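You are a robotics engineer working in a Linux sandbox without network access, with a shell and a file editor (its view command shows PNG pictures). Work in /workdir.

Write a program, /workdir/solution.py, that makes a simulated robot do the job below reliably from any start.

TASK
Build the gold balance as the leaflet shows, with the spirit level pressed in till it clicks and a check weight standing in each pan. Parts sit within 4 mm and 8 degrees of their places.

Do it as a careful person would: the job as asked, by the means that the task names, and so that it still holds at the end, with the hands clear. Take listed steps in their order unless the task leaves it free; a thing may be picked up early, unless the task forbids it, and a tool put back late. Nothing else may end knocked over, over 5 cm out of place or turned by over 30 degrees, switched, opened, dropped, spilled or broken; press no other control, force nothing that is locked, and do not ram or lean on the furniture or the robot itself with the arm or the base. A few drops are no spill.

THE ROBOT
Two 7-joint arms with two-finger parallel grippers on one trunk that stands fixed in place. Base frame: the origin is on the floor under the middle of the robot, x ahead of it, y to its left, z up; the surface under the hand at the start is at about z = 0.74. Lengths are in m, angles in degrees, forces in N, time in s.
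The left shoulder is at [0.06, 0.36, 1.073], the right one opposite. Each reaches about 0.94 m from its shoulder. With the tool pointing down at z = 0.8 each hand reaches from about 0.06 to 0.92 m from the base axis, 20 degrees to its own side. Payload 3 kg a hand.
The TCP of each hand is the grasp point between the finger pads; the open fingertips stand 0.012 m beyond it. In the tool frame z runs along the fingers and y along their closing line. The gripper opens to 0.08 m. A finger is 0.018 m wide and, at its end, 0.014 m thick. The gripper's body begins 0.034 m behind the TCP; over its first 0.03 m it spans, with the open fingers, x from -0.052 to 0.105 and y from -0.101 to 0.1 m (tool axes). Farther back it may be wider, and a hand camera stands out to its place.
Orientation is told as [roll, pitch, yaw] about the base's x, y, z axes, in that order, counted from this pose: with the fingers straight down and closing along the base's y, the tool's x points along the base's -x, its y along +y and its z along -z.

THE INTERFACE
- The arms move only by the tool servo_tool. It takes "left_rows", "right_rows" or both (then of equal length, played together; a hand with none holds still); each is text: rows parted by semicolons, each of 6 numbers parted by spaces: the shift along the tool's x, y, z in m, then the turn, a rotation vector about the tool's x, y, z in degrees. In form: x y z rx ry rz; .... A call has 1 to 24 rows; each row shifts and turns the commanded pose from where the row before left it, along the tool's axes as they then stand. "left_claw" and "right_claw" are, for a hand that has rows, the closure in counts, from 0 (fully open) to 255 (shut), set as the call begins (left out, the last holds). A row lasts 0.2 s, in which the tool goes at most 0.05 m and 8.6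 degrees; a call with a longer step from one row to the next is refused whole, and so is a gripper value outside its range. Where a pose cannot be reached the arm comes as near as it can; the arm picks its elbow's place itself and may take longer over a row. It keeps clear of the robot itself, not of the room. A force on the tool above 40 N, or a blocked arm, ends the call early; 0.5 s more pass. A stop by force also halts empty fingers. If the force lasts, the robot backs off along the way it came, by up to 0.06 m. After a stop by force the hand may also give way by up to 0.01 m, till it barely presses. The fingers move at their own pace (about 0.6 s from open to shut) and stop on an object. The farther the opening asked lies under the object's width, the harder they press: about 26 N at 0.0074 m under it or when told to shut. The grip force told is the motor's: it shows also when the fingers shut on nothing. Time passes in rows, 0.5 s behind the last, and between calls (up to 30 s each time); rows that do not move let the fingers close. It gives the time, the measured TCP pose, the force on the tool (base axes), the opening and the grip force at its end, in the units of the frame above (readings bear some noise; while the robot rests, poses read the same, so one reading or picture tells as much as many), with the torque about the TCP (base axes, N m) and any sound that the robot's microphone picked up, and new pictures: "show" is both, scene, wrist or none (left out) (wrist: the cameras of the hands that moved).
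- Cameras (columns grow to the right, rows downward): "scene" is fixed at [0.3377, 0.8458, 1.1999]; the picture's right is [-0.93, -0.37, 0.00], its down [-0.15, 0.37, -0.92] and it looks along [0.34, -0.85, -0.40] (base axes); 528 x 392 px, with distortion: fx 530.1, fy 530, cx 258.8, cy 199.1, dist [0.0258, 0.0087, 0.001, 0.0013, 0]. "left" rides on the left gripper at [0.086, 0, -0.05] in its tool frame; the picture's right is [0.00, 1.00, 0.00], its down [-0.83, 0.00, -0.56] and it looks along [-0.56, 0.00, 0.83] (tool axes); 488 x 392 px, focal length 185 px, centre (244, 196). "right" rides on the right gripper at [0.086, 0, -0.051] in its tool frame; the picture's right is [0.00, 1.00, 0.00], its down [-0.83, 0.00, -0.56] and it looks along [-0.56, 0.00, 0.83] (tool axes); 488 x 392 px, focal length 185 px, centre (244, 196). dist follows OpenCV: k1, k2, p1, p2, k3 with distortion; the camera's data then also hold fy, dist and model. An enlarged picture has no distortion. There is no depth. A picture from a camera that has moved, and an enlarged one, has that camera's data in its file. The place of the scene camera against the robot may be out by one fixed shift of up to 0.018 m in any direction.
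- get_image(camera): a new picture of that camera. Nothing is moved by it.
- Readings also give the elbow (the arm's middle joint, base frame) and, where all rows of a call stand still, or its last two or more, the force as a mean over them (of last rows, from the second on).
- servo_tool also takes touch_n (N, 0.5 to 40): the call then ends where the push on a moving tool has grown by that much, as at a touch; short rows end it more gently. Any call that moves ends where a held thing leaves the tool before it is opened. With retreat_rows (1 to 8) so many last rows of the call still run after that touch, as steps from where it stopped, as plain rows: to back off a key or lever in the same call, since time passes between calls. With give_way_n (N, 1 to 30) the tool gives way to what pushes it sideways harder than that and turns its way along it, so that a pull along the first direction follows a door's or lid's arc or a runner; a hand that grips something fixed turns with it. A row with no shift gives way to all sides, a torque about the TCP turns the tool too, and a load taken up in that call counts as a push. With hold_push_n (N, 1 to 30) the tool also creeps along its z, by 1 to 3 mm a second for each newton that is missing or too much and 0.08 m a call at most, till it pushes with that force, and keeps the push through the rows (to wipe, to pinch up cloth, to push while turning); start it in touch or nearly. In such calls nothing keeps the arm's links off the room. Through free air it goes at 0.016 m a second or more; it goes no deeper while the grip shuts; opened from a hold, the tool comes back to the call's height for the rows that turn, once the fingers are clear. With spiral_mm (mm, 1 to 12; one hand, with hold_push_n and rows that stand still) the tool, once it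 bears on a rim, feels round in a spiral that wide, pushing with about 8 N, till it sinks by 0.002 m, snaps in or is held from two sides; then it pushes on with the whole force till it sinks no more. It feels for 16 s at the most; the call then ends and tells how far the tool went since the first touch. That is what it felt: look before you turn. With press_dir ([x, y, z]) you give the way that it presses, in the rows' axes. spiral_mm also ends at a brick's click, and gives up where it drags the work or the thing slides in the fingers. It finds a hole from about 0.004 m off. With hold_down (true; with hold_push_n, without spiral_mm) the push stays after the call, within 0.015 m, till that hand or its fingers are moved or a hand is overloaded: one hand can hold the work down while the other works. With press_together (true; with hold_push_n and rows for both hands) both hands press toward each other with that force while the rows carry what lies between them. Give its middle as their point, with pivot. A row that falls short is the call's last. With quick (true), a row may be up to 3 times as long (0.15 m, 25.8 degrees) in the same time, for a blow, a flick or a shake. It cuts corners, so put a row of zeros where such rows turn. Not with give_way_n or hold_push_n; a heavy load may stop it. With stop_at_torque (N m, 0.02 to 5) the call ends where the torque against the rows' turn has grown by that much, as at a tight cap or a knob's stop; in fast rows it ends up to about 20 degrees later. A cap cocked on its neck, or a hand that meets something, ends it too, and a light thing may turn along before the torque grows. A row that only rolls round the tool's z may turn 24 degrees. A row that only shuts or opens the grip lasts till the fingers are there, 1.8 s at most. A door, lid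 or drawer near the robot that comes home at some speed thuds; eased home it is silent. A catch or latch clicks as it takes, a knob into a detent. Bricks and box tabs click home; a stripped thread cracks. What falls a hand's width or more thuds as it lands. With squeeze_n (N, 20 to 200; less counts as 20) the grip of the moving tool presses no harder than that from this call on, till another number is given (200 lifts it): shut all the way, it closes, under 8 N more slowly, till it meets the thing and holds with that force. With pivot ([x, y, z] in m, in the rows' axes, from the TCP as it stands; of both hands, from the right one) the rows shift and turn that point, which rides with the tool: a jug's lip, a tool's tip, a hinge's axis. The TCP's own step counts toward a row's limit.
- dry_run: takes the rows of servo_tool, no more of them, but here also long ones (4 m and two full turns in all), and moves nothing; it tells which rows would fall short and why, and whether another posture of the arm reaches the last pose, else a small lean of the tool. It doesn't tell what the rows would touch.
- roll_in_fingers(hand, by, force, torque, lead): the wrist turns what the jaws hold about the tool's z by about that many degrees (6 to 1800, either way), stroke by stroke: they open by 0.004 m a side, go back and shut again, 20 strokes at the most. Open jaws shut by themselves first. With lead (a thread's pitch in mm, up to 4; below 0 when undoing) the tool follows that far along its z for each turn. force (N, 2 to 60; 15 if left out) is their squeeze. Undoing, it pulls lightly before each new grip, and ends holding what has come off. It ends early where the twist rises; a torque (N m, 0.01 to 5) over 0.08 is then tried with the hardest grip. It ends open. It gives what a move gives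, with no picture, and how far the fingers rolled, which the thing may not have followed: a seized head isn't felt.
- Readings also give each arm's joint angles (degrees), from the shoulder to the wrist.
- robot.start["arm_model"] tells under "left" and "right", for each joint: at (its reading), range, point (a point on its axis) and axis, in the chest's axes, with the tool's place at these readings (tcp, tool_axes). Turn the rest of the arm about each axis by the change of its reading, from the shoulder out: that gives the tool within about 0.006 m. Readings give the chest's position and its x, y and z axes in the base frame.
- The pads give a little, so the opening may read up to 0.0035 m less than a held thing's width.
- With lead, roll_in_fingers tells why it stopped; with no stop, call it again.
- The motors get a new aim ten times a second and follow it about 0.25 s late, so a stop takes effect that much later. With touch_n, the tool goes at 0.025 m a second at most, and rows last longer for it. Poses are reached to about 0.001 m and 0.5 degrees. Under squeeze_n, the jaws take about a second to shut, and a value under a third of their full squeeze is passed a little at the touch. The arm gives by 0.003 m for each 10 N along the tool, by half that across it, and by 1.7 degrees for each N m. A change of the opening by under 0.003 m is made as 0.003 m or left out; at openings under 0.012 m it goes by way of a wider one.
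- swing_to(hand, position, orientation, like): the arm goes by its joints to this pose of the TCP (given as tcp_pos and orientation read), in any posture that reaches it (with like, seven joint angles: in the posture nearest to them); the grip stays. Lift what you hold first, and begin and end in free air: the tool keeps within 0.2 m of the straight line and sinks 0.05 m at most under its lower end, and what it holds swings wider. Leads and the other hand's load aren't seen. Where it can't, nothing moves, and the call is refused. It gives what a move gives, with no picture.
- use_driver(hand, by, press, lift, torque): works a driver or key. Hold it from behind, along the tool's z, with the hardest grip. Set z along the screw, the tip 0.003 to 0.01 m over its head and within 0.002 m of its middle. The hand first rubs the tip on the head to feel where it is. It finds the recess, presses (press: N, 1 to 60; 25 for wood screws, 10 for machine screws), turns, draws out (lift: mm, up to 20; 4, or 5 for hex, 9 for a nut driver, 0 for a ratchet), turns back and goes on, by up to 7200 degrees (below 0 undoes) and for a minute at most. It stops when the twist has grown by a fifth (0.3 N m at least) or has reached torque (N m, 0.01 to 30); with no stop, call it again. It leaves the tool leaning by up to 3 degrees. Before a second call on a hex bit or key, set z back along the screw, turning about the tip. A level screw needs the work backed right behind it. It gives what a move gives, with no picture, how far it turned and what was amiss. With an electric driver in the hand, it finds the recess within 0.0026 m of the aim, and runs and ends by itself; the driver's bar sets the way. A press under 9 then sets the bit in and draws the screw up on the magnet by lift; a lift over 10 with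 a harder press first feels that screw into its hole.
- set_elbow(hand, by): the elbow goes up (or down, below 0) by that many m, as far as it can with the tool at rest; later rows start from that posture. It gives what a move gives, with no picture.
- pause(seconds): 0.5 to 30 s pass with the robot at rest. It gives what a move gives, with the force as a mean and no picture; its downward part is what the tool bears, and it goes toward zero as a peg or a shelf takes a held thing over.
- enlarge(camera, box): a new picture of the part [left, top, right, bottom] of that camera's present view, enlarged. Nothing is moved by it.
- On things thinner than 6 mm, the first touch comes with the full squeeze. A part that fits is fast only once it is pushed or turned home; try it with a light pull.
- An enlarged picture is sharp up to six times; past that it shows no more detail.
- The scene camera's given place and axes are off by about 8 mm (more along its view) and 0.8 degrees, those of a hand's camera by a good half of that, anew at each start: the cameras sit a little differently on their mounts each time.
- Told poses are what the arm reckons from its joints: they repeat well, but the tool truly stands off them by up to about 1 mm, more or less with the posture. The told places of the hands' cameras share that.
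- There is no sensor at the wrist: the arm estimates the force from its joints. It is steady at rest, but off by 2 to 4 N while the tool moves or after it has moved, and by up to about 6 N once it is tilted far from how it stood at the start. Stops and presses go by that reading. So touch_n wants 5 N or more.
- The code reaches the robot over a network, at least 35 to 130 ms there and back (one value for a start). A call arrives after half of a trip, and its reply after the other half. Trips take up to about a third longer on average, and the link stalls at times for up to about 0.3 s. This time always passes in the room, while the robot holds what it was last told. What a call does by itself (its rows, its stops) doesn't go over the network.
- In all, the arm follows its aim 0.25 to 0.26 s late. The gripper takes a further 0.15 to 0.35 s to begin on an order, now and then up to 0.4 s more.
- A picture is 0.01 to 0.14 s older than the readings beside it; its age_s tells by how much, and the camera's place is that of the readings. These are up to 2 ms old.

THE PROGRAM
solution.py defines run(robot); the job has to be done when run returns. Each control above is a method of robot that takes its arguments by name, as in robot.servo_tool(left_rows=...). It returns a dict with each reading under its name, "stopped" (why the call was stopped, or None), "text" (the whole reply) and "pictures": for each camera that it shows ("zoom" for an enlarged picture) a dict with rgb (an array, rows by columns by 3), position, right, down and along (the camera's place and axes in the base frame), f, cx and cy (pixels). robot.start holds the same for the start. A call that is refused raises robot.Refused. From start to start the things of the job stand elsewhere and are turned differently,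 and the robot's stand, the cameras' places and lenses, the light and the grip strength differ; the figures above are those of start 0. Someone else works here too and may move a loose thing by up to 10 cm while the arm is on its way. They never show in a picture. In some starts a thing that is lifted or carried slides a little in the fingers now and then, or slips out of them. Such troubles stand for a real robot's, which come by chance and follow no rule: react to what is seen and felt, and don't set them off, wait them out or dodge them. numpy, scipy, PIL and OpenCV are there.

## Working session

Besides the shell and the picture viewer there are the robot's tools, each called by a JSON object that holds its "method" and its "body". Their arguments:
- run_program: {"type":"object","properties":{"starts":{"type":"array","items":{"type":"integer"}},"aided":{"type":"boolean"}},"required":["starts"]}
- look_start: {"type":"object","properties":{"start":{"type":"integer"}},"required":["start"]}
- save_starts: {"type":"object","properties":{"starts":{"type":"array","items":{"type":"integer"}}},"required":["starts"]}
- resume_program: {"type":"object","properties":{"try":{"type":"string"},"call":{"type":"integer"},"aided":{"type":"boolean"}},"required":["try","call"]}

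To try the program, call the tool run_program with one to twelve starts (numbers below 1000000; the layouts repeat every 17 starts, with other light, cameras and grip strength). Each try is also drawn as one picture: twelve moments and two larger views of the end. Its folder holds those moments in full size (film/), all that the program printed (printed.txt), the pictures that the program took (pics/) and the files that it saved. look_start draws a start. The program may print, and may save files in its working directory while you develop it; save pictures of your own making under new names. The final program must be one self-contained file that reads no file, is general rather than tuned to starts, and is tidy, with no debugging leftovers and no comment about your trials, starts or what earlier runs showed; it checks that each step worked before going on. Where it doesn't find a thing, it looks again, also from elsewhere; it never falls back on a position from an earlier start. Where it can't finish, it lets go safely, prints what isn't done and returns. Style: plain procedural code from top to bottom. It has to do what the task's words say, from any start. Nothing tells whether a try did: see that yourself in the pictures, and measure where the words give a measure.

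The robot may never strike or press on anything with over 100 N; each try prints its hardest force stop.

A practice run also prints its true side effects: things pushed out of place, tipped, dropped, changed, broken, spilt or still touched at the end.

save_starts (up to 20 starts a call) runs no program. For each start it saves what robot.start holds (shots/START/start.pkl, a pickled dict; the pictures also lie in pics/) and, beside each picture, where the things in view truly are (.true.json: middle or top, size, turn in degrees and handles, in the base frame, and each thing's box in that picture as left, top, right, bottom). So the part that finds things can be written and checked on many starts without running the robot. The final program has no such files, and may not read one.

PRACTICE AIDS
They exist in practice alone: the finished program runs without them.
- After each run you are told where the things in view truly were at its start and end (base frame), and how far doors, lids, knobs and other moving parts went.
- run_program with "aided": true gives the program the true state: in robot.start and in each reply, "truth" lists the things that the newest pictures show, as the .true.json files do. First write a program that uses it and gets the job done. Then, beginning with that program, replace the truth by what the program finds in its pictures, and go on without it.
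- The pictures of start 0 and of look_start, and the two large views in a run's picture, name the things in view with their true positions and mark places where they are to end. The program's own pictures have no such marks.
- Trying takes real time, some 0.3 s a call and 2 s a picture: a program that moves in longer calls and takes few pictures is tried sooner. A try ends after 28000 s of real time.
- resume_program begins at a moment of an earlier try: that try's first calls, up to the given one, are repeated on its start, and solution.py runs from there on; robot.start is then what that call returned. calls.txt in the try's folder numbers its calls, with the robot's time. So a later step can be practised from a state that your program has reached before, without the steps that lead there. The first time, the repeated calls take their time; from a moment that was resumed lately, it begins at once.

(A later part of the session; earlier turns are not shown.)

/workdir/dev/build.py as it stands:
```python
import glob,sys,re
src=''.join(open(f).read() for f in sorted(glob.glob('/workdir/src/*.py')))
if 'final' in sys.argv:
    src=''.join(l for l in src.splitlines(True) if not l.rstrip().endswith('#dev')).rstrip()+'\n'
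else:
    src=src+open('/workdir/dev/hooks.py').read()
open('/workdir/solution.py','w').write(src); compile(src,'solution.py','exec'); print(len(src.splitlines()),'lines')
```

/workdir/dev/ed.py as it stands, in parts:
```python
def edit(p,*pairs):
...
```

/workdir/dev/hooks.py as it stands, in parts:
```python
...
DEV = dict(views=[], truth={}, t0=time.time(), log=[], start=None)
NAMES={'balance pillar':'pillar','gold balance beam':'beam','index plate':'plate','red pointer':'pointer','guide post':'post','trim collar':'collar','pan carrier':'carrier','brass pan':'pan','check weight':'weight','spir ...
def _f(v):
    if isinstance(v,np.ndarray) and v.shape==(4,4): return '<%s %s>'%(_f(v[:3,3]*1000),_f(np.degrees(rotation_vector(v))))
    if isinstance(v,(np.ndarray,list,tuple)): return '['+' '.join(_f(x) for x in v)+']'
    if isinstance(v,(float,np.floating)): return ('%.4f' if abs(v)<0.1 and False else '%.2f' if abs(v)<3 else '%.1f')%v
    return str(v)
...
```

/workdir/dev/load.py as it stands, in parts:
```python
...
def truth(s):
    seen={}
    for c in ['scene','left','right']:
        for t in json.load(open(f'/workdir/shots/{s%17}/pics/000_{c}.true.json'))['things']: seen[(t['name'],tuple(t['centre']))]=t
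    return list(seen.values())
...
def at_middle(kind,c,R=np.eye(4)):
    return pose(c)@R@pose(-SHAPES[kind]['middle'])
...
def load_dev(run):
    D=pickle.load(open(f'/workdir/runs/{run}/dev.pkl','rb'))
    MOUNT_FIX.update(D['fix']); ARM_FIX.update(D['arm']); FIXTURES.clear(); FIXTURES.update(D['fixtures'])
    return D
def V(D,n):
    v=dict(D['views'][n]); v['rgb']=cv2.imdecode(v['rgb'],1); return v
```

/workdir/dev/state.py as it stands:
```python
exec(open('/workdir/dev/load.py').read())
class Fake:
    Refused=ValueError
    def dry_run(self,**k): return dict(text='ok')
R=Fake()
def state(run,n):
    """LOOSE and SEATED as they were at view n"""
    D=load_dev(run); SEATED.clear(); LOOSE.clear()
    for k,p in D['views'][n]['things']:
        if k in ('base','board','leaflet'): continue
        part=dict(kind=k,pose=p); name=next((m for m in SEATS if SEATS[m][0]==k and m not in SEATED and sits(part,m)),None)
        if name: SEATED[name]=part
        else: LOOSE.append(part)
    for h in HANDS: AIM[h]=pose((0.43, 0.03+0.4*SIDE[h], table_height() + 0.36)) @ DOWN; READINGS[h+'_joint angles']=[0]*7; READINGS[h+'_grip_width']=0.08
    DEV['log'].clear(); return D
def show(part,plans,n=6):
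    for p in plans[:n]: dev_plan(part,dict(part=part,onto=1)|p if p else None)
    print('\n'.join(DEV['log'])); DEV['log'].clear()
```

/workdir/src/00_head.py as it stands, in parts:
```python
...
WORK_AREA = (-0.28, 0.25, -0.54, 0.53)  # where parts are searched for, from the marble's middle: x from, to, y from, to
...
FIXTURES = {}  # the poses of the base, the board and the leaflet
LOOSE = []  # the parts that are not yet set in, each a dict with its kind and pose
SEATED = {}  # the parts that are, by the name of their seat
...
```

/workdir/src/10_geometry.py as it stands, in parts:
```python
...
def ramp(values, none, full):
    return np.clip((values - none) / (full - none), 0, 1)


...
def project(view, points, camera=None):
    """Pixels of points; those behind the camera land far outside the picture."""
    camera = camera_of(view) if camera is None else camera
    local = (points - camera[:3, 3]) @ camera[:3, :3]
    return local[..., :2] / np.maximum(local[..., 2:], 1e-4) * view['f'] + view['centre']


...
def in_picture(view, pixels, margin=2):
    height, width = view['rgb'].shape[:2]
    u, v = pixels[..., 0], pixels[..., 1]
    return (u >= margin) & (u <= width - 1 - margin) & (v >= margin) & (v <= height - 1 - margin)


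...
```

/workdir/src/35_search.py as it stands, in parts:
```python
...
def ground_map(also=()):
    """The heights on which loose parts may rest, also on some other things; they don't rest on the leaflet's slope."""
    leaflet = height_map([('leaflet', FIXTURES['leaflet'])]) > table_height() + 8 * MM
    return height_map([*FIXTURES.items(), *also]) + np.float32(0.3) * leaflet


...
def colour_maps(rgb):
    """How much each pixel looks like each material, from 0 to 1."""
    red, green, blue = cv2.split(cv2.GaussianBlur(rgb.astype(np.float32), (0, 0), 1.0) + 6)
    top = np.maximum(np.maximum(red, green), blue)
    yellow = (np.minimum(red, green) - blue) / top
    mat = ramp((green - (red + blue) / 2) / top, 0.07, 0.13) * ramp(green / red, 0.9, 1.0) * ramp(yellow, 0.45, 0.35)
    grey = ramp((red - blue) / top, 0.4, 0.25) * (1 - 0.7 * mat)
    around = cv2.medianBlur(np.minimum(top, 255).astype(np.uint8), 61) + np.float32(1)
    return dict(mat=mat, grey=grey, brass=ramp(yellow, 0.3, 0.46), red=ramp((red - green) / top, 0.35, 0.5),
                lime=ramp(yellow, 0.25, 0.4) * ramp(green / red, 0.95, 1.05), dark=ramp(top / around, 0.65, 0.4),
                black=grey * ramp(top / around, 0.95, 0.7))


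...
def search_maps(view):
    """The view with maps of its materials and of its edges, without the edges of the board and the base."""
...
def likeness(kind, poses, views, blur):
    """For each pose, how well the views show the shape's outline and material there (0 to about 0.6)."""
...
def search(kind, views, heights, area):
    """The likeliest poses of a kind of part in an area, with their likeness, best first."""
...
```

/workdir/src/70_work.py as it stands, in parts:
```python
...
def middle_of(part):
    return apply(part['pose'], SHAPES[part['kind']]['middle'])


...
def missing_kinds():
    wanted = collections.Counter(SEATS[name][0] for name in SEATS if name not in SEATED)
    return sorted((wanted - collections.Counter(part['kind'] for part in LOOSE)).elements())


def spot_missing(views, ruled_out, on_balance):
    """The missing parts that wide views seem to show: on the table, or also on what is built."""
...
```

```bash
cd /workdir && cat src/60_plan.py
```

```text
# ---------------------------------------------------------------- planning how to move a part

def spins_of(kind):
    """The turns about its axis that leave a part as it was."""
    step = 22.5 if SHAPES[kind]['round'] else 180 if kind == 'beam' else 360
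    return np.array([turn('z', angle) for angle in np.arange(0, 360, step)])


def tidied(kind, where):
    """The same pose of a part, told with a collar's upper end up and a round part's x pointing downward."""
    if kind == 'collar' and where[2, 2] < 0:
        where = end_for_end(kind, where)
    return where @ turn('z', np.degrees(np.arctan2(-where[2, 1], -where[2, 0])) * SHAPES[kind]['round'])


def opening_for(width):
    return max(width + 10 * MM, 15 * MM)


def fouling(kind, grips, width):
    """How far the shut fingers would reach into the part where it is wider than at the grip."""
    depths = []
    for some in np.array_split(inv(grips).astype(np.float32), len(grips) // 300 + 1):
        x, y, z = np.moveaxis(apply_each(some, SHAPES[kind]['fine_skin']), 2, 0)
        in_way = (abs(x) < 10 * MM) & (abs(y) > width / 2 + 1 * MM) & (z > -25 * MM)
        depths.append(np.where(in_way, 12.9 * MM - z, 0).max(1))
    return np.maximum(np.concatenate(depths), 0)


def grips_of(kind, where, closing, width, low, high):
    """Tool poses in the part's frame, with the pads on the area from low to high."""
    sides = [turn('z', spin + 90 * (closing == 'x')) for spin in np.arange(0, 360, 22.5 if SHAPES[kind]['round'] else 180)]
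    if closing == 'z':
        sides = [turn('x', 90), turn('x', -90)]
    turns = np.array([side @ turn('y', angle) @ DOWN for side in sides for angle in np.arange(0, 360, 5)])
    turns = turns[(where @ turns)[:, 2, 2] < -0.57]
    inset = np.minimum(7 * MM, (high - low) / 2)
    grips = [pose(point) @ one @ pose((0, 0, -3 * MM)) for point in grid(low + inset, high - inset, 10 * MM) for one in turns]
    return np.array(grips).reshape(-1, 4, 4)


def purchase(grips, low, high):
    """How long a stretch of the area from low to high lies between the pads, and how far in from their tips."""
    x, _, z = np.moveaxis(apply_each(inv(grips), grid(low, high, 1 * MM)), 2, 0)
    inside = (abs(x) < 8.5 * MM) & (z > -5 * MM) & (z < 11.7 * MM)
    spans = [np.where(inside, along, -1).max(1) - np.where(inside, along, 1).min(1) for along in (x, z)]
    return np.hypot(*spans) * inside.any(1), 12.3 * MM - np.where(inside, z, 1).min(1)


def drawn_back(grips, wheres, by):
    """The grips, moved between the pads so that the tool comes up by that much."""
    upward = (wheres @ grips)[:, 2, :3] * [1, 0, 1]
    steps = upward * (np.maximum(by, 0) / (upward ** 2).sum(1))[:, None]
    moved = grips.copy()
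    moved[:, :3, 3] += np.einsum('nij,nj->ni', grips[:, :3, :3], steps)
    return moved


def obstacle_maps(obstacles, tight=False):
    """Height maps: bare, with the room that the fingers and the hand need, and with the room that they would like."""
    heights = height_map(obstacles)
    rooms = dict(fingers=(1, 0.7), hand=(2, 0.5)) if tight else dict(fingers=(2, 1.5), hand=(6, 3))
    rooms |= {'bare': (0, 0), 'easy fingers': (6, 1), 'easy hand': (18, 12)}
    return {name: widened(heights, beside) + above * MM for name, (beside, above) in rooms.items()}


def own_map(kind, where):
    """The room that the hand needs round the part that it holds."""
    return widened(height_map([(kind, where)], under=0), 6) + 3 * MM


def lift_needed(tools, width, maps, own):
    """How far tools must rise for the hand to clear the maps and the part's own, with the fingers shut or open."""
    fingers = sunk_by(tools, np.r_[finger_skin(width), finger_skin(opening_for(width))], maps['fingers'])
    return np.maximum(fingers, sunk_by(tools, SHAPES['hand']['skin'], np.maximum(maps['hand'], own)))


def crowding(tools, width, maps):
    """What it costs to come near other things, or near a pose that has failed."""
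    costs = ramp(sunk_by(tools, finger_skin(opening_for(width)), maps['easy fingers']), 0, 6 * MM)
    costs += ramp(sunk_by(tools, SHAPES['hand']['skin'], maps['easy hand']), 0, 22 * MM)
    for missed in MISSED:
        costs += 2 * (abs((tools - missed) * [1, 1, 1, 20]).max((1, 2)) < 0.3)
    return costs


def pickups(kind, where, maps):
    """The ways to pick a part up, in sets by hand and grip. A far part may be tipped a little by the shutting jaws."""
    sets, middle = [], SHAPES[kind]['middle']
    own = own_map(kind, where)
    for hand, (number, (closing, *sizes)), tip in itertools.product(HANDS, enumerate(GRIPS[kind]), (0, 9)):
        width, low, high = (np.array(size) * MM for size in sizes)
        outward = (where[:3, 3] - SHOULDER[hand]) * [1, 1, 0]
        if tip and (norm(outward) < 0.76 or closing != 'z'):
            continue
        taken = where @ pose(middle) @ turn(np.cross(outward, UP) @ where[:3, :3], tip) @ pose(-middle)
        grips = grips_of(kind, taken, closing, width, low, high)
        grips = grips[np.isfinite(strain(hand, taken @ grips))] if len(grips) else grips
        if not len(grips):
            continue
        grips[:, :3, 3] -= grips[:, :3, 2] * fouling(kind, grips, width)[:, None]
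        grips = drawn_back(grips, taken, lift_needed(taken @ grips, width, maps, own))
        costs = strain(hand, taken @ grips) + crowding(taken @ grips, width, maps)
        costs += tip / 3 + 2 * number * (kind not in ('beam', 'pillar'))
        usable = (purchase(grips, low, high)[0] > 3.5 * MM) & np.isfinite(costs)
        if usable.any():
            sets.append(dict(hand=hand, width=width, area=(low, high), taken=taken, own=own, grips=grips[usable],
                             costs=costs[usable]))
    return sets


def tilts_for(kind, grips, most):
    """For each grip, a tilt of the standing part on the rim of its foot that lets the tool lean less."""
    pointing = grips[:, :3, 2]
    angles = np.clip(np.degrees(np.arccos(np.clip(-pointing[:, 2:], -1, 1))) - 30, 0, most)
    rims = unit(pointing * [1, 1, 0]) * 0.45 * SHAPES[kind]['size'][0]
    turns = Rotation.from_rotvec(unit(np.cross(UP, rims)) * angles, degrees=True)
    tilts = np.tile(np.eye(4), (len(grips), 1, 1))
    tilts[:, :3, :3], tilts[:, :3, 3] = turns.as_matrix(), rims - turns.apply(rims)
    return tilts


def plans_for(kind, sets, goal, depth, maps):
    """Ways to take a part to the goal in one of the grips, cheapest first.

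    Into a deep hole it may slide the last bit, and on a level spot a squat one may be let go tilted."""
    plans, goals, own = [], goal @ spins_of(kind), own_map(kind, goal)
    most_tilt = SELF_RIGHTING.get(kind, 0) if not depth and goal[2, 2] > 0.99 else 0
    for way in sets:
        hand, width = way['hand'], way['width']
        grips = np.repeat(way['grips'], len(goals), 0)
        tilts = np.repeat(tilts_for(kind, way['grips'], most_tilt), len(goals), 0)
        ends = np.tile(goals, (len(way['grips']), 1, 1)) @ tilts
        costs = np.repeat(way['costs'], len(goals)) + 1.5 * strain(hand, ends @ grips) + 5 * (1 - tilts[:, 2, 2])
        best = np.argsort(costs)[:min(3000, np.isfinite(costs).sum())]
        if not len(best):
            continue
        grips, tilts, ends, costs = grips[best], tilts[best], ends[best], costs[best]
        lifts = lift_needed(ends @ grips, width, maps, own)
        shorts = np.clip(lifts - 3 * MM, 0, 6 * MM) * (depth > 25 * MM)
        grips = drawn_back(grips, ends, lifts - shorts)
        held, inset = purchase(grips, *way['area'])
        costs += 3 * ramp(held, 12 * MM, 3 * MM) ** 2 + 3 * ramp(inset, 5 * MM, 0) ** 2 + shorts / (6 * MM)
        best = np.flatnonzero(held > 3.5 * MM)[:600]
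        if not len(best):
            continue
        grips, tilts, ends, costs, shorts = grips[best], tilts[best], ends[best], costs[best], shorts[best]
        clear = lift_needed(way['taken'] @ grips, width, maps, way['own']) < 0.5 * MM
        clear &= fouling(kind, grips, width) < 0.3 * MM
        costs += crowding(raised(ends @ grips, shorts), width, maps)
        costs += norm(grips[:, :3, 3] - SHAPES[kind]['middle'], axis=1) / 0.04
        plans += [dict(hand=hand, width=width, pick=way['taken'] @ grips[i], grip=grips[i], goal=ends[i], depth=depth,
                       short=shorts[i], tilt=tilts[i], cost=costs[i]) for i in np.flatnonzero(clear)]
    return sorted(plans, key=lambda plan: plan['cost'])


def first_in_reach(robot, part, plans):
    """The cheapest plan for a part that the arm can follow; one like a plan that it can't isn't tried."""
    refused, heights = [], skyline(part) if plans else None
    for plan in plans:
        hand, pick, place = plan['hand'], plan['pick'], plan['goal'] @ plan['grip']
        if any(hand == other and abs(ends - [pick, place]).max() < 0.3 for other, ends in refused):
            continue
        there = route_to(hand, AIM[hand], pick, riders(0.08), heights)
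        onward = route_to(hand, pick, place, riders(plan['width'], part, inv(plan['grip'])), heights)
        if in_reach(robot, hand, there + onward):
            return plan
        refused.append((hand, np.array([pick, place])))
        if len(refused) == 12:
            break
    return None


def free_spots(heights, near, radius, shun):
    """Bare, level spots on the board and the marble with that much room, nearest to a point first."""
    board = FIXTURES['board']
    spots = apply(board, grid((-0.175, -0.33, 0), (0.035, 0.33, 0), 15 * MM))
    cells, room = cells_of(spots), int(radius / MM)
    spots[:, 2] = height_map(FIXTURES.items())[cells]
    free = np.maximum(widened(heights, room)[cells] - spots[:, 2], spots[:, 2] + widened(-heights, room)[cells]) < 0.5 * MM
    free &= np.minimum(abs(spots[:, 2] - board[2, 3]), abs(spots[:, 2] - board[2, 3] - BOARD_TOP * MM)) < 2 * MM
    holes = [(seat_pose(name)[:3, 3], radius + 10 * MM) for name in SEATS if SEATS[name][1] == 'base']
    for place, distance in holes + shun:
        free &= norm((spots - place)[:, :2], axis=1) > distance
    chosen = []
    for spot in sorted(spots[free], key=lambda spot: norm(spot - near)):
        if all(norm(spot - other) > 50 * MM for other in chosen):
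            chosen.append(spot)
    return chosen


def stopovers(part, seat, heights, shun):
    """Poses in which a part can be left to be gripped anew, each with its depth: upright ones and lying ones."""
    kind, board, size = part['kind'], FIXTURES['board'], SHAPES[part['kind']]['size']
    near = np.array([min(board[0, 3] - 0.14, 0.6), (seat[1, 3] + part['pose'][1, 3]) / 4, seat[2, 3]])
    upright, lying = [], []
    if kind not in ('carrier', 'pointer', 'plate'):
        spots = free_spots(heights, near, norm(size[:2]) / 2 + 5 * MM, shun)
        spots = spots[:4] + [spot for spot in spots[4:] if spot[2] > board[2, 3] - 5 * MM][:3]
        upright = [(pose(spot, board[:3, :3]), 0) for spot in spots]
    for place, depth in holder_places(kind):
        empty = heights[cells_of(place[:3, 3])] < place[2, 3] + depth + 3 * MM
        if empty and all(norm((place[:3, 3] - spot)[:2]) > distance for spot, distance in shun):
            upright.append((place, depth))
    rests = [rest for rest in RESTS[kind] if abs(rest[2, 2]) < 0.5][:3 if kind == 'pillar' else 1]
    spots = [spot for spot in free_spots(heights, near, max(size) / 2 + 10 * MM, shun) if spot[2] < board[2, 3] - 5 * MM]
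    for spot, rest, heading in itertools.product(spots[:4], rests, (90, -90, 135, -135, 180, 45, -45)):
        yaw = heading - np.degrees(np.arctan2(rest[1, 2], rest[0, 2]))
        lying.append((set_down(kind, poses_at(kind, spot[None], rest, [yaw]), heights)[0], 0))
    return upright, lying


def way_aside(robot, part, name, sets, maps, shun, any_stop):
    """A plan that takes the part to a stopover from which it can get to its seat, or to any stopover; or None."""
    kind, seat, depth = part['kind'], seat_pose(name), SEATS[name][3] * MM
    upright, lying = stopovers(part, seat, maps['bare'], shun)
    onward = [stop for stop in upright if plans_for(kind, pickups(kind, stop[0], maps), seat, depth, maps)]
    for stop in upright + lying if any_stop else onward + lying:
        plans = plans_for(kind, sets, *stop, maps)
        further = pickups(kind, stop[0], maps) if plans else []
        goals = [(seat, depth)] + onward * int(stop[0][2, 2] < 0.9) if further else []
        if any_stop or any(first_in_reach(robot, part, plans_for(kind, further, *goal, maps)) for goal in goals):
            if plan := first_in_reach(robot, part, plans):
                return plan
    return None


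def next_move(robot, part, name, direct=True, shun=(), without=(), tight=False, any_stop=False):
    """A plan that takes the part to its seat or else to a stopover, away from the (place, distance) to shun; or None.

    It may be asked what would be without some other parts."""
    kind, parent, _, depth = SEATS[name]
    maps = obstacle_maps(things(part, *without), tight)
    sets = pickups(kind, part['pose'], maps)
    if not sets:
        return None
    plan = direct and first_in_reach(robot, part, plans_for(kind, sets, seat_pose(name), depth * MM, maps))
    if plan:
        return plan | dict(part=part, onto=parent)
    plan = way_aside(robot, part, name, sets, maps, [(part['pose'][:3, 3], 25 * MM), *shun], any_stop)
    return plan and plan | dict(part=part, onto=None)


def seat_of(kind):
    """The name of the first empty seat for a kind of part."""
    return next(name for name in SEATS if SEATS[name][0] == kind and name not in SEATED)


def room_making_move(robot, part, name):
    """A plan that takes away a loose part which keeps the hand from this one or from its seat; or None."""
    places = np.array([part['pose'][:3, 3], seat_pose(name)[:3, 3]])
    gaps = [norm((places - other['pose'][:3, 3])[:, :2], axis=1).min() - max(SHAPES[other['kind']]['size'])
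            for other in LOOSE]
    near = [LOOSE[index] for index in np.argsort(gaps) if gaps[index] < 0.08 and LOOSE[index] is not part]
    for count, other in enumerate(near, 1):
        if next_move(robot, part, name, without=near[:count]):
            task = robot, other, seat_of(other['kind']), False, [(place, 0.125) for place in places]
            return next_move(*task) or next_move(*task, any_stop=True)
    return None


def plan_for_step(robot, parts, name, direct=True, shun=()):
    """The next move toward a step: of one of its parts, of something in the way, with little room, or just aside."""
    for daring in (dict(), dict(tight=True), dict(tight=True, any_stop=True)):
        for part in parts:
            if plan := next_move(robot, part, name, direct, shun, **daring):
                return plan
        if plan := not daring and room_making_move(robot, parts[0], name):
            return plan
    return None


def gets_hemmed_in(part):
    """Whether the parts that are set in before this one would make it much harder to pick up."""
    kind, names = part['kind'], list(SEATS)
    before = [(SEATS[name][0], seat_pose(name)) for name in names[:names.index(seat_of(kind))]]
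    now, later = (min((way['costs'].min() for way in pickups(kind, part['pose'], obstacle_maps(obstacles))), default=np.inf)
                  for obstacles in (FIXTURES.items(), list(FIXTURES.items()) + before))
    return later > max(now + 1.5, 3)
```

```bash
cd /workdir && tail -30 runs/014_start8/log.txt | cut -c1-220; cat > /tmp/t20.py <<'EOF'
exec(open('/workdir/dev/state.py').read())
D=state('014_start8',130)
print(FIXTURES['base'][:3,3], FIXTURES['board'][:3,3])
views=[V(D,n) for n in range(129,153)]
p=np.array([0.395,0.233,0.745])
ims=[]
for n,v in zip(range(129,153),views):
    px=project(v,p)
    if in_picture(v,px,-20):
        print(n,v['hand'],px, v['rgb'].shape)
        im=v['rgb'].copy(); cv2.circle(im,tuple(px.astype(int)),25,(255,0,255),1); ims.append(im)
print(len(ims))
if ims: cv2.imwrite('/tmp/v.png',np.hstack(ims[:3])[...,::-1])
EOF
python /tmp/t20.py
```

```text
located@126 right collar collar 0.03 [506.3 91.2 754.2] err[111.3 -141.8 9.2] tilt 94/180
ELBOW right [0.10 -15.5 -13.4 146.6 -4.9 48.7 -9.6]
found@153 col18(933,538,t16)
Traceback (most recent call last):
  File "solution.py", line 1899, in run
    try: _run(robot)
         ~~~~^^^^^^^
  File "solution.py", line 1844, in run
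    build(robot)
    ~~~~~^^^^^^^
  File "solution.py", line 1831, in build
    if not work_on(robot, steps_left()[0], counts[steps_left()[0]]):
           ~~~~~~~^^^^^^^^^^^^^^^^^^^^^^^^^^^^^^^^^^^^^^^^^^^^^^^^^
  File "solution.py", line 1788, in work_on
    parts = loose_parts(robot, name)
  File "solution.py", line 1779, in loose_parts
    take_stock(robot, 5)
    ~~~~~~~~~~^^^^^^^^^^
  File "solution.py", line 1587, in take_stock
    if not locate(robot, part):
           ~~~~~~^^^^^^^^^^^^^
  File "solution.py", line 1543, in locate
    dev_located(guesses[0], kind, where, merit, views)  #dev
    ~~~~~~~~~~~^^^^^^^^^^^^^^^^^^^^^^^^^^^^^^^^^^^^^^^
  File "solution.py", line 1884, in dev_located
    DEV['views'][views[-1]['n']]['located']=(guess,kind,where,merit,[v['n'] for v in views])
                 ~~~~~^^^^
IndexError: list index out of range

END 775.2 real 1176.7 cpu 204.3
[ 0.63 -0.09  0.77] [ 0.63 -0.09  0.77]
129 left [117.26 106.29] (392, 488, 3)
131 left [232.72 105.26] (392, 488, 3)
133 left [398.44 104.8 ] (392, 488, 3)
3
```

View /tmp/v.png

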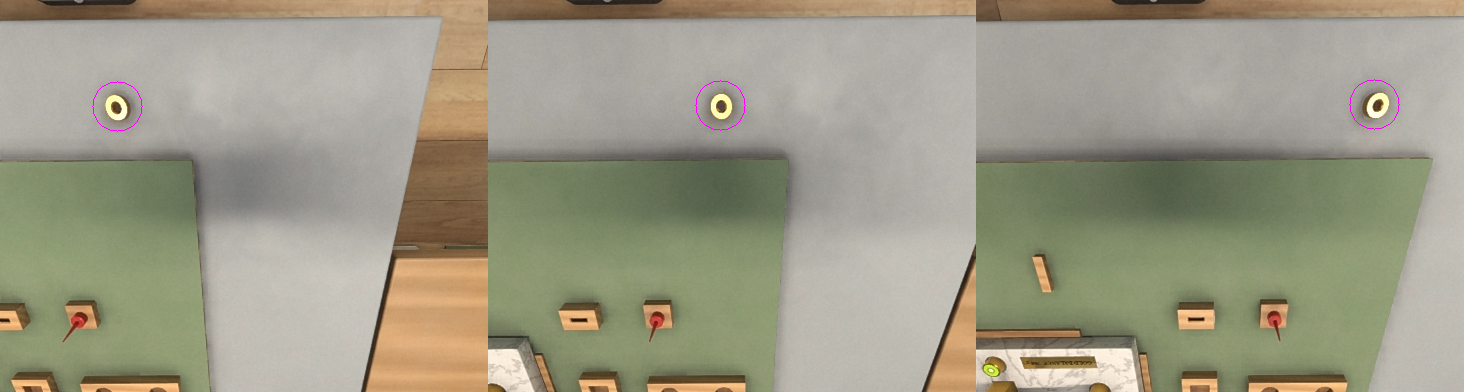

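```bash
cd /workdir && cat > /tmp/t20.py <<'EOF'
exec(open('/workdir/dev/state.py').read())
D=state('014_start8',130)
print([p['kind'] for p in LOOSE], list(SEATED))
views=[V(D,n) for n in range(129,153)]
maps=[search_maps(v) for v in views]
p=np.array([0.395,0.233,0.745])
T=at_middle('collar',p)
print(likeness('collar',T[None],maps,1.2),likeness('collar',T[None],maps,2.5))
for n in (0,2,4):
    v=maps[n]; px=project(v,p).astype(int)
    print(likeness('collar',T[None],[v],1.2))
    print(v['rgb'][px[1],px[0]-14:px[0]+15:2].tolist())
    print(v['brass'][px[1],px[0]-14:px[0]+15:2])
heights=ground_map()
area = np.repeat(FIXTURES['base'][:2, 3], 2) + WORK_AREA
print(area)
P,S=search('collar',maps,heights,area)
for q,s in zip(P,S): print(_f(q),s)
print(missing_kinds())
EOF
python /tmp/t20.py
```

```text
['pan', 'pan', 'pointer', 'carrier', 'carrier', 'weight', 'weight'] ['spirit level', 'pillar', 'left post', 'right post', 'index plate', 'beam', 'left collar']
[0.11] [0.13]
[0.08]
[[161, 150, 142], [206, 191, 142], [255, 254, 177], [255, 254, 170], [141, 112, 45], [82, 54, 19], [82, 63, 42], [80, 63, 54], [87, 62, 42], [253, 236, 187], [251, 252, 208], [255, 255, 210], [121, 100, 48], [100, 82, 59], [131, 121, 114]]
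[0.   0.   0.   0.05 0.43 0.48 0.   0.   0.   0.   0.   0.   0.   0.   0.  ]
[0.09]
[[144, 138, 131], [139, 130, 121], [142, 137, 104], [255, 255, 192], [255, 255, 192], [123, 110, 66], [89, 70, 57], [86, 67, 62], [85, 73, 67], [98, 67, 46], [184, 151, 82], [255, 253, 168], [255, 255, 168], [141, 130, 86], [132, 126, 121]]
[0.   0.   0.   0.   0.   0.   0.   0.   0.   0.   0.19 0.18 0.18 0.   0.  ]
[0.08]
[[128, 122, 115], [128, 116, 106], [96, 78, 49], [104, 76, 29], [252, 255, 221], [255, 254, 220], [252, 255, 209], [68, 51, 25], [86, 64, 53], [78, 54, 30], [81, 50, 11], [149, 114, 46], [255, 255, 194], [251, 255, 192], [255, 255, 198]]
[0.   0.   0.   0.02 0.   0.   0.   0.   0.   0.   0.73 0.48 0.   0.   0.  ]
[ 0.35  0.88 -0.63  0.44]
<[597.2 -87.9 773.8] [-1.55 -11.9 4.8]> 0.33102667057200486
<[593.8 -89.3 784.4] [-22.2 150.5 29.5]> 0.30618557804509217
<[592.8 -89.8 777.5] [-13.9 53.2 67.4]> 0.2773257717490196
<[482.6 -435.4 756.1] [39.5 66.2 11.8]> 0.17476825473400262
<[436.2 -431.4 756.2] [1.07 82.2 14.6]> 0.17133556306362152
<[438.0 -437.5 756.3] [-45.5 70.7 -18.5]> 0.1711120857642247
<[491.4 -440.2 758.9] [-129.7 32.1 96.7]> 0.17024123897919288
<[545.6 -393.3 754.9] [-15.5 61.4 -13.4]> 0.16808072930972517
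<[487.1 -446.7 758.4] [-115.4 55.3 95.7]> 0.15946220320004684
<[554.7 -390.0 758.9] [-127.9 -40.4 93.6]> 0.1534857980304343
<[628.2 -133.9 841.1] [0.00 0.00 0.01]> 0.01418617371897857
['collar']
```

```bash
cd /workdir && cat dev/t12.py; ls runs | tr '\n' ' '; cat dev/ed.py
```

```text
exec(open('/workdir/dev/load.py').read())
import resource
for s in map(int,sys.argv[1:]):
    t0=time.time()
    L=load_run(s); B=true_base(s); FIXTURES.clear(); FIXTURES.update(base=B,board=B); SEATED.clear(); LOOSE.clear()
    maps=[search_maps(make_view(l[1],l[4])) for l in L if l[0]=='survey']; del L
    FIXTURES['leaflet']=find_leaflet(maps)[0]; explain_away(maps,'leaflet',FIXTURES['leaflet'])
    found=find_parts([SEATS[n][0] for n in SEATS],maps,ground_map(),WORK_AREA)
    out=[]
    for k,w,sc in found:
        c=apply(w,SHAPES[k]['middle']); d=min([norm(c-t['centre']) for t in truth(s) if NAMES.get(t['name'])==k],default=9)
        if d>0.006 or sc<0.16: out.append('%s%.0f %s d%.0f'%(k,sc*100,(c*1000).round(),d*1000))
    print(s,len(found),out,'%.0fs'%(time.time()-t0),resource.getrusage(0).ru_maxrss//1000,'MB',{k:v.dtype for k,v in maps[0].items() if isinstance(v,np.ndarray) and v.dtype==float and v.size>100},flush=True)
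002_start0 003_start0 004_start0 005_start0 005_start3 005_start5 006_start0 007_start0 008_start1 008_start10 008_start12 008_start13 008_start14 008_start15 008_start16 008_start2 008_start3 008_start5 008_start6 008_start7 009_start13 009_start3 010_start13 010_start3 011_start1 011_start14 011_start15 011_start16 011_start3 011_start6 011_start7 012_start14 013_start0 013_start1 013_start14 013_start16 013_start2 013_start7 014_start10 014_start11 014_start4 014_start5 014_start8 014_start9 def edit(p,*pairs):
    p='/workdir/'+p; s=open(p).read()
    for a,b in pairs:
        if isinstance(a,tuple):
            i=s.index(a[0]); j=s.index(a[1],i+1) if a[1] else len(s); s=s[:i]+b+s[j:]
        else:
            assert a in s,(p,a); s=s.replace(a,b)
    open(p,'w').write(s)
```

```bash
cd /workdir && python - <<'EOF'
exec(open('/workdir/dev/ed.py').read())
edit('src/35_search.py',("""    return dict(mat=mat, grey=grey, brass=ramp(yellow, 0.3, 0.46), red=ramp((red - green) / top, 0.35, 0.5),
""","""    glare = ramp(np.minimum(red, green), 225, 250) * ramp(yellow, 0.11, 0.2)
    brass = np.maximum(ramp(yellow, 0.3, 0.46), glare)
    return dict(mat=mat, grey=grey, brass=brass, red=ramp((red - green) / top, 0.35, 0.5),
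"""))
EOF
cat > dev/t20.py <<'EOF'
exec(open('/workdir/dev/state.py').read())
D=state('014_start8',130)
views=[V(D,n) for n in range(129,153)]
spot_missing(views,[],False); print(DEV['log'])
for run in sys.argv[1:]:
    s=int(run.split('start')[1]); t0=time.time()
    D=load_dev(run); SEATED.clear(); LOOSE.clear(); DEV['log'].clear()
    FIXTURES.pop('leaflet',None)
    views=[V(D,n) for n in range(24)]
    found=spot_missing(views,[],False); out=[]
    sc=DEV['log'][-1].split()[1:]
    for p,c0 in zip(found,sc):
        k=p['kind']; c=middle_of(p); d=min([norm(c-t['centre']) for t in truth(s) if NAMES.get(t['name'])==k],default=9)
        if d>0.006 or int(c0[3:5].strip('('))<16: out.append('%s d%.0f'%(c0,d*1000))
    print(run,len(found),out,'%.0fs'%(time.time()-t0),flush=True)
EOF
(python dev/t20.py 013_start0 013_start1 013_start14 013_start16 013_start2 013_start7 > /tmp/a.txt 2>&1 &  python dev/t20.py 014_start10 014_start11 014_start4 014_start5 014_start8 014_start9 > /tmp/b.txt 2>&1; wait); cat /tmp/a.txt /tmp/b.txt
```

```text
['found@0 col24(395,234,t18)']
013_start0 15 [] 24s
013_start1 15 [] 27s
013_start14 15 [] 34s
013_start16 15 ['bea14(659,22,t3) d1'] 27s
013_start2 15 [] 27s
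013_start7 15 ['car14(779,89,t82) d1'] 37s
['found@0 col24(395,234,t18)']
014_start10 15 [] 25s
014_start11 15 [] 36s
014_start4 15 ['car11(731,-188,t87) d49'] 37s
014_start5 15 ['car15(730,-220,t77) d2'] 28s
014_start8 15 [] 27s
014_start9 15 [] 37s
```

```bash
cd /workdir && python dev/build.py && cp solution.py /tmp/sol_015.py
```

```text
1914 lines
```

{"method": "run_program", "body": {"starts": [27,25,31,29,21,20], "aided": true}}

```text
start 27: the program ran to its end; ended at 1274 s after 592 calls; force stops 0; side effects: none; picture: runs/015_start27/film.png
truly, at the start (base frame, m): balance pillar middle [0.783, -0.111, 0.783], turned 53.0 degrees; gold balance beam middle [0.563, -0.038, 0.768], turned -90.0 degrees; index plate middle [0.602, 0.152, 0.787], turned -90.0 degrees; red pointer middle [0.603, 0.222, 0.777], turned -90.0 degrees; guide post middle [0.512, 0.283, 0.783], turned 118.0 degrees; trim collar middle [0.493, -0.062, 0.754], turned 15.0 degrees; pan carrier middle [0.78, -0.169, 0.747], turned -50.0 degrees; brass pan middle [0.535, -0.399, 0.761], turned 95.0 degrees; check weight middle [0.515, -0.1, 0.764], turned -79.0 degrees; guide post middle [0.511, 0.221, 0.783], turned 43.0 degrees; trim collar middle [0.565, 0.318, 0.754], turned -112.0 degrees; pan carrier middle [0.676, -0.357, 0.756], turned -5.0 degrees; brass pan middle [0.505, -0.304, 0.761], turned -118.0 degrees; check weight middle [0.744, -0.368, 0.764], turned -137.0 degrees; spirit level middle [0.462, 0.051, 0.748], turned 88.0 degrees; balance base middle [0.678, -0.038, 0.761], turned -90.0 degrees
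truly, at the end (base frame, m): balance pillar middle [0.684, -0.038, 0.801], turned -90.0 degrees; gold balance beam middle [0.678, -0.038, 0.838], turned -90.0 degrees; index plate middle [0.697, -0.038, 0.856], turned -90.0 degrees; red pointer middle [0.678, -0.039, 0.858], turned -69.0 degrees; guide post middle [0.678, -0.13, 0.793], turned 110.0 degrees; trim collar middle [0.678, 0.008, 0.846], turned 43.0 degrees; pan carrier middle [0.677, 0.054, 0.832], turned -170.0 degrees; brass pan middle [0.679, -0.13, 0.862], turned 127.0 degrees; check weight middle [0.678, 0.055, 0.877], turned -51.0 degrees; guide post middle [0.678, 0.054, 0.793], turned 48.0 degrees; trim collar middle [0.678, -0.084, 0.846], turned -53.0 degrees; brass pan middle [0.678, 0.054, 0.863], turned -90.0 degrees; check weight middle [0.679, -0.13, 0.877], turned -119.0 degrees; spirit level middle [0.645, -0.038, 0.775], turned -168.0 degrees
The balance is built.

start 25: the program ran to its end; ended at 1104 s after 511 calls; force stops 0; side effects: none; picture: runs/015_start25/film.png
truly, at the start (base frame, m): balance pillar middle [0.663, 0.074, 0.792], turned -25.0 degrees; gold balance beam middle [0.507, -0.314, 0.76], turned -3.0 degrees; index plate middle [0.555, 0.102, 0.787], turned -90.0 degrees; red pointer middle [0.553, 0.172, 0.777], turned -90.0 degrees; guide post middle [0.458, 0.12, 0.783], turned -111.0 degrees; trim collar middle [0.586, 0.067, 0.754], turned -109.0 degrees; pan carrier middle [0.726, -0.292, 0.765], turned -153.0 degrees; brass pan middle [0.57, -0.389, 0.761], turned -75.0 degrees; check weight middle [0.463, -0.099, 0.764], turned 122.0 degrees; guide post middle [0.477, 0.078, 0.783], turned -63.0 degrees; trim collar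 middle [0.419, 0.224, 0.745], turned 11.0 degrees; pan carrier middle [0.703, -0.346, 0.756], turned 145.0 degrees; brass pan middle [0.463, -0.427, 0.761], turned -110.0 degrees; check weight middle [0.533, -0.217, 0.764], turned 87.0 degrees; spirit level middle [0.672, 0.166, 0.756], turned -130.0 degrees; leaflet middle [0.915, -0.005, 0.873], turned -94.0 degrees
truly, at the end (base frame, m): balance pillar middle [0.634, -0.088, 0.801], turned -90.0 degrees; gold balance beam middle [0.628, -0.088, 0.838], turned 90.0 degrees; index plate middle [0.644, -0.088, 0.856], turned -90.0 degrees; red pointer middle [0.628, -0.088, 0.858], turned -157.0 degrees; guide post middle [0.628, -0.18, 0.793], turned -91.0 degrees; trim collar middle [0.628, -0.042, 0.846], turned 113.0 degrees; pan carrier middle [0.628, 0.004, 0.832], turned -92.0 degrees; brass pan middle [0.628, 0.004, 0.863], turned -23.0 degrees; check weight middle [0.628, 0.004, 0.877], turned 145.0 degrees; guide post middle [0.628, 0.004, 0.793], turned -94.0 degrees; trim collar middle [0.628, -0.134, 0.846], turned 117.0 degrees; pan carrier middle [0.628, -0.18, 0.832], turned -168.0 degrees; brass pan middle [0.628, -0.18, 0.863], turned -83.0 degrees; check weight middle [0.628, -0.18, 0.877], turned 54.0 degrees; spirit level middle [0.595, -0.088, 0.775], turned 99.0 degrees
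The balance is built.

start 31: the program ran to its end; ended at 742 s after 297 calls; force stops 0; side effects: none; picture: runs/015_start31/film.png
truly, at the start (base frame, m): balance pillar middle [0.829, -0.016, 0.783], turned 115.0 degrees; gold balance beam middle [0.553, -0.056, 0.76], turned -15.0 degrees; index plate middle [0.652, 0.102, 0.787], turned -90.0 degrees; red pointer middle [0.653, 0.172, 0.777], turned -90.0 degrees; guide post middle [0.858, 0.19, 0.749], turned -88.0 degrees; trim collar middle [0.565, -0.182, 0.754], turned -150.0 degrees; pan carrier middle [0.819, -0.231, 0.753], turned -114.0 degrees; brass pan middle [0.534, -0.243, 0.761], turned -88.0 degrees; check weight middle [0.716, -0.27, 0.764], turned -140.0 degrees; guide post middle [0.64, 0.046, 0.783], turned 70.0 degrees; trim collar middle [0.628, 0.248, 0.754], turned -162.0 degrees; pan carrier middle [0.815, -0.181, 0.754], turned 75.0 degrees; brass pan middle [0.651, -0.299, 0.761], turned 99.0 degrees; check weight middle [0.558, -0.134, 0.764], turned -128.0 degrees; spirit level middle [0.73, 0.138, 0.756], turned 147.0 degrees; balance base middle [0.728, -0.088, 0.761], turned -90.0 degrees
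truly, at the end (base frame, m): balance pillar middle [0.734, -0.088, 0.801], turned -90.0 degrees; gold balance beam middle [0.553, -0.056, 0.76], turned -15.0 degrees; index plate middle [0.652, 0.102, 0.787], turned -90.0 degrees; red pointer middle [0.653, 0.172, 0.777], turned -90.0 degrees; guide post middle [0.745, 0.135, 0.758], turned -77.0 degrees; trim collar middle [0.565, -0.182, 0.754], turned -150.0 degrees; pan carrier middle [0.819, -0.231, 0.753], turned -114.0 degrees; brass pan middle [0.534, -0.243, 0.761], turned -88.0 degrees; check weight middle [0.584, -0.088, 0.764], turned -68.0 degrees; guide post middle [0.728, 0.003, 0.793], turned 52.0 degrees; trim collar middle [0.628, 0.248, 0.754], turned -162.0 degrees; pan carrier middle [0.815, -0.181, 0.754], turned 75.0 degrees; brass pan middle [0.651, -0.299, 0.761], turned 99.0 degrees; check weight middle [0.558, -0.134, 0.764], turned -128.0 degrees; spirit level middle [0.695, -0.088, 0.775], turned 150.0 degrees
Not set in: right post, index plate, beam, left collar, right collar, pointer, left carrier, right carrier, left pan, right pan, left weight, right weight.

start 29: the program ran to its end; ended at 974 s after 424 calls; force stops 0; side effects: none; picture: runs/015_start29/film.png
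truly, at the start (base frame, m): balance pillar middle [0.804, 0.052, 0.792], turned -9.0 degrees; gold balance beam middle [0.565, -0.057, 0.764], turned 67.0 degrees; index plate middle [0.652, 0.152, 0.787], turned -90.0 degrees; red pointer middle [0.653, 0.222, 0.777], turned -90.0 degrees; guide post middle [0.722, 0.123, 0.783], turned 45.0 degrees; trim collar middle [0.548, 0.246, 0.754], turned -66.0 degrees; pan carrier middle [0.821, -0.042, 0.752], turned 130.0 degrees; brass pan middle [0.516, -0.357, 0.756], turned 129.0 degrees; check weight middle [0.578, -0.275, 0.764], turned -33.0 degrees; guide post middle [0.634, 0.302, 0.783], turned -133.0 degrees; trim collar middle [0.63, 0.092, 0.754], turned -169.0 degrees; pan carrier middle [0.82, -0.245, 0.753], turned -115.0 degrees; brass pan middle [0.618, -0.362, 0.761], turned -78.0 degrees; check weight middle [0.604, -0.204, 0.764], turned 42.0 degrees; spirit level middle [0.805, 0.32, 0.756], turned -170.0 degrees; balance job board middle [0.673, -0.038, 0.763], turned -90.0 degrees
truly, at the end (base frame, m): balance pillar middle [0.804, 0.052, 0.792], turned -9.0 degrees; gold balance beam middle [0.565, -0.057, 0.764], turned 67.0 degrees; index plate middle [0.652, 0.152, 0.787], turned -90.0 degrees; red pointer middle [0.653, 0.222, 0.777], turned -90.0 degrees; guide post middle [0.722, 0.123, 0.783], turned 45.0 degrees; trim collar middle [0.548, 0.246, 0.754], turned -66.0 degrees; pan carrier middle [0.57, 0.068, 0.756], turned 141.0 degrees; brass pan middle [0.516, -0.357, 0.756], turned 130.0 degrees; check weight middle [0.578, -0.275, 0.764], turned -33.0 degrees; guide post middle [0.634, 0.302, 0.783], turned -133.0 degrees; trim collar middle [0.63, 0.092, 0.754], turned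 -169.0 degrees; pan carrier middle [0.821, -0.244, 0.753], turned -115.0 degrees; brass pan middle [0.618, -0.362, 0.761], turned -78.0 degrees; check weight middle [0.604, -0.204, 0.764], turned 42.0 degrees; spirit level middle [0.695, -0.037, 0.775], turned 174.0 degrees
Not set in: spirit level, pillar, left post, right post, index plate, beam, left collar, right collar, pointer, left carrier, right carrier, left pan, right pan, left weight, right weight.

start 21: the program ran to its end; ended at 810 s after 367 calls; force stops 0; side effects: none; picture: runs/015_start21/film.png
truly, at the start (base frame, m): balance pillar middle [0.73, 0.271, 0.792], turned 30.0 degrees; gold balance beam middle [0.563, 0.062, 0.768], turned -90.0 degrees; index plate middle [0.602, 0.252, 0.787], turned -90.0 degrees; red pointer middle [0.603, 0.322, 0.777], turned -90.0 degrees; guide post middle [0.777, 0.354, 0.774], turned -58.0 degrees; trim collar middle [0.504, 0.427, 0.754], turned -38.0 degrees; pan carrier middle [0.741, -0.235, 0.756], turned -122.0 degrees; brass pan middle [0.614, -0.294, 0.761], turned 37.0 degrees; check weight middle [0.545, -0.182, 0.764], turned 75.0 degrees; guide post middle [0.513, 0.179, 0.783], turned -115.0 degrees; trim collar middle [0.497, 0.338, 0.754], turned -180.0 degrees; pan carrier middle [0.732, -0.188, 0.756], turned 0.0 degrees; brass pan middle [0.496, 0.01, 0.761], turned 23.0 degrees; check weight middle [0.513, -0.101, 0.764], turned -65.0 degrees; spirit level middle [0.685, 0.418, 0.756], turned 154.0 degrees; balance base middle [0.678, 0.062, 0.761], turned -90.0 degrees
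truly, at the end (base frame, m): balance pillar middle [0.684, 0.062, 0.801], turned -90.0 degrees; gold balance beam middle [0.678, 0.062, 0.838], turned -89.0 degrees; index plate middle [0.698, 0.062, 0.856], turned -90.0 degrees; red pointer middle [0.678, 0.062, 0.858], turned -80.0 degrees; guide post middle [0.678, -0.03, 0.793], turned -96.0 degrees; trim collar middle [0.679, 0.017, 0.846], turned -171.0 degrees; pan carrier middle [0.677, 0.154, 0.831], turned 80.0 degrees; brass pan middle [0.614, -0.294, 0.761], turned 37.0 degrees; check weight middle [0.545, -0.182, 0.764], turned 75.0 degrees; guide post middle [0.678, 0.154, 0.793], turned -148.0 degrees; trim collar middle [0.678, 0.108, 0.846], turned 167.0 degrees; pan carrier middle [0.729, -0.181, 0.756], turned -11.0 degrees; brass pan middle [0.496, 0.01, 0.761], turned 23.0 degrees; check weight middle [0.513, -0.101, 0.764], turned -65.0 degrees; spirit level middle [0.645, 0.062, 0.775], turned 50.0 degrees
Not set in: right carrier, left pan, right pan, left weight, right weight.

start 20: the program ran to its end; ended at 1687 s after 746 calls; force stops 0; side effects: none; picture: runs/015_start20/film.png
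truly, at the start (base frame, m): balance pillar middle [0.796, -0.082, 0.783], turned -9.0 degrees; gold balance beam middle [0.505, -0.319, 0.76], turned 1.0 degrees; index plate middle [0.602, 0.152, 0.787], turned -90.0 degrees; red pointer middle [0.603, 0.222, 0.777], turned -90.0 degrees; guide post middle [0.745, 0.376, 0.749], turned 177.0 degrees; trim collar middle [0.725, 0.268, 0.754], turned 43.0 degrees; pan carrier middle [0.774, -0.244, 0.765], turned 47.0 degrees; brass pan middle [0.627, -0.422, 0.755], turned 1.0 degrees; check weight middle [0.51, -0.089, 0.764], turned -131.0 degrees; guide post middle [0.486, 0.067, 0.783], turned 118.0 degrees; trim collar middle [0.499, -0.026, 0.754], turned 93.0 degrees; pan carrier middle [0.776, -0.2, 0.765], turned 9.0 degrees; brass pan middle [0.703, -0.38, 0.761], turned 12.0 degrees; check weight middle [0.469, -0.102, 0.755], turned -86.0 degrees; spirit level middle [0.532, 0.202, 0.756], turned 135.0 degrees; balance job board middle [0.623, -0.038, 0.763], turned -90.0 degrees
truly, at the end (base frame, m): balance pillar middle [0.684, -0.038, 0.801], turned -90.0 degrees; gold balance beam middle [0.679, -0.038, 0.838], turned 90.0 degrees; index plate middle [0.699, -0.038, 0.856], turned -90.0 degrees; red pointer middle [0.679, -0.038, 0.858], turned -54.0 degrees; guide post middle [0.678, -0.13, 0.793], turned 135.0 degrees; trim collar middle [0.679, -0.084, 0.846], turned 66.0 degrees; pan carrier middle [0.678, -0.131, 0.832], turned 92.0 degrees; brass pan middle [0.679, -0.131, 0.863], turned 91.0 degrees; check weight middle [0.678, 0.054, 0.877], turned -149.0 degrees; guide post middle [0.678, 0.054, 0.793], turned 106.0 degrees; trim collar middle [0.679, 0.008, 0.846], turned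 114.0 degrees; pan carrier middle [0.679, 0.054, 0.832], turned 82.0 degrees; brass pan middle [0.679, 0.054, 0.863], turned 60.0 degrees; check weight middle [0.68, -0.13, 0.877], turned -91.0 degrees; spirit level middle [0.645, -0.038, 0.775], turned 149.0 degrees
The balance is built.
```

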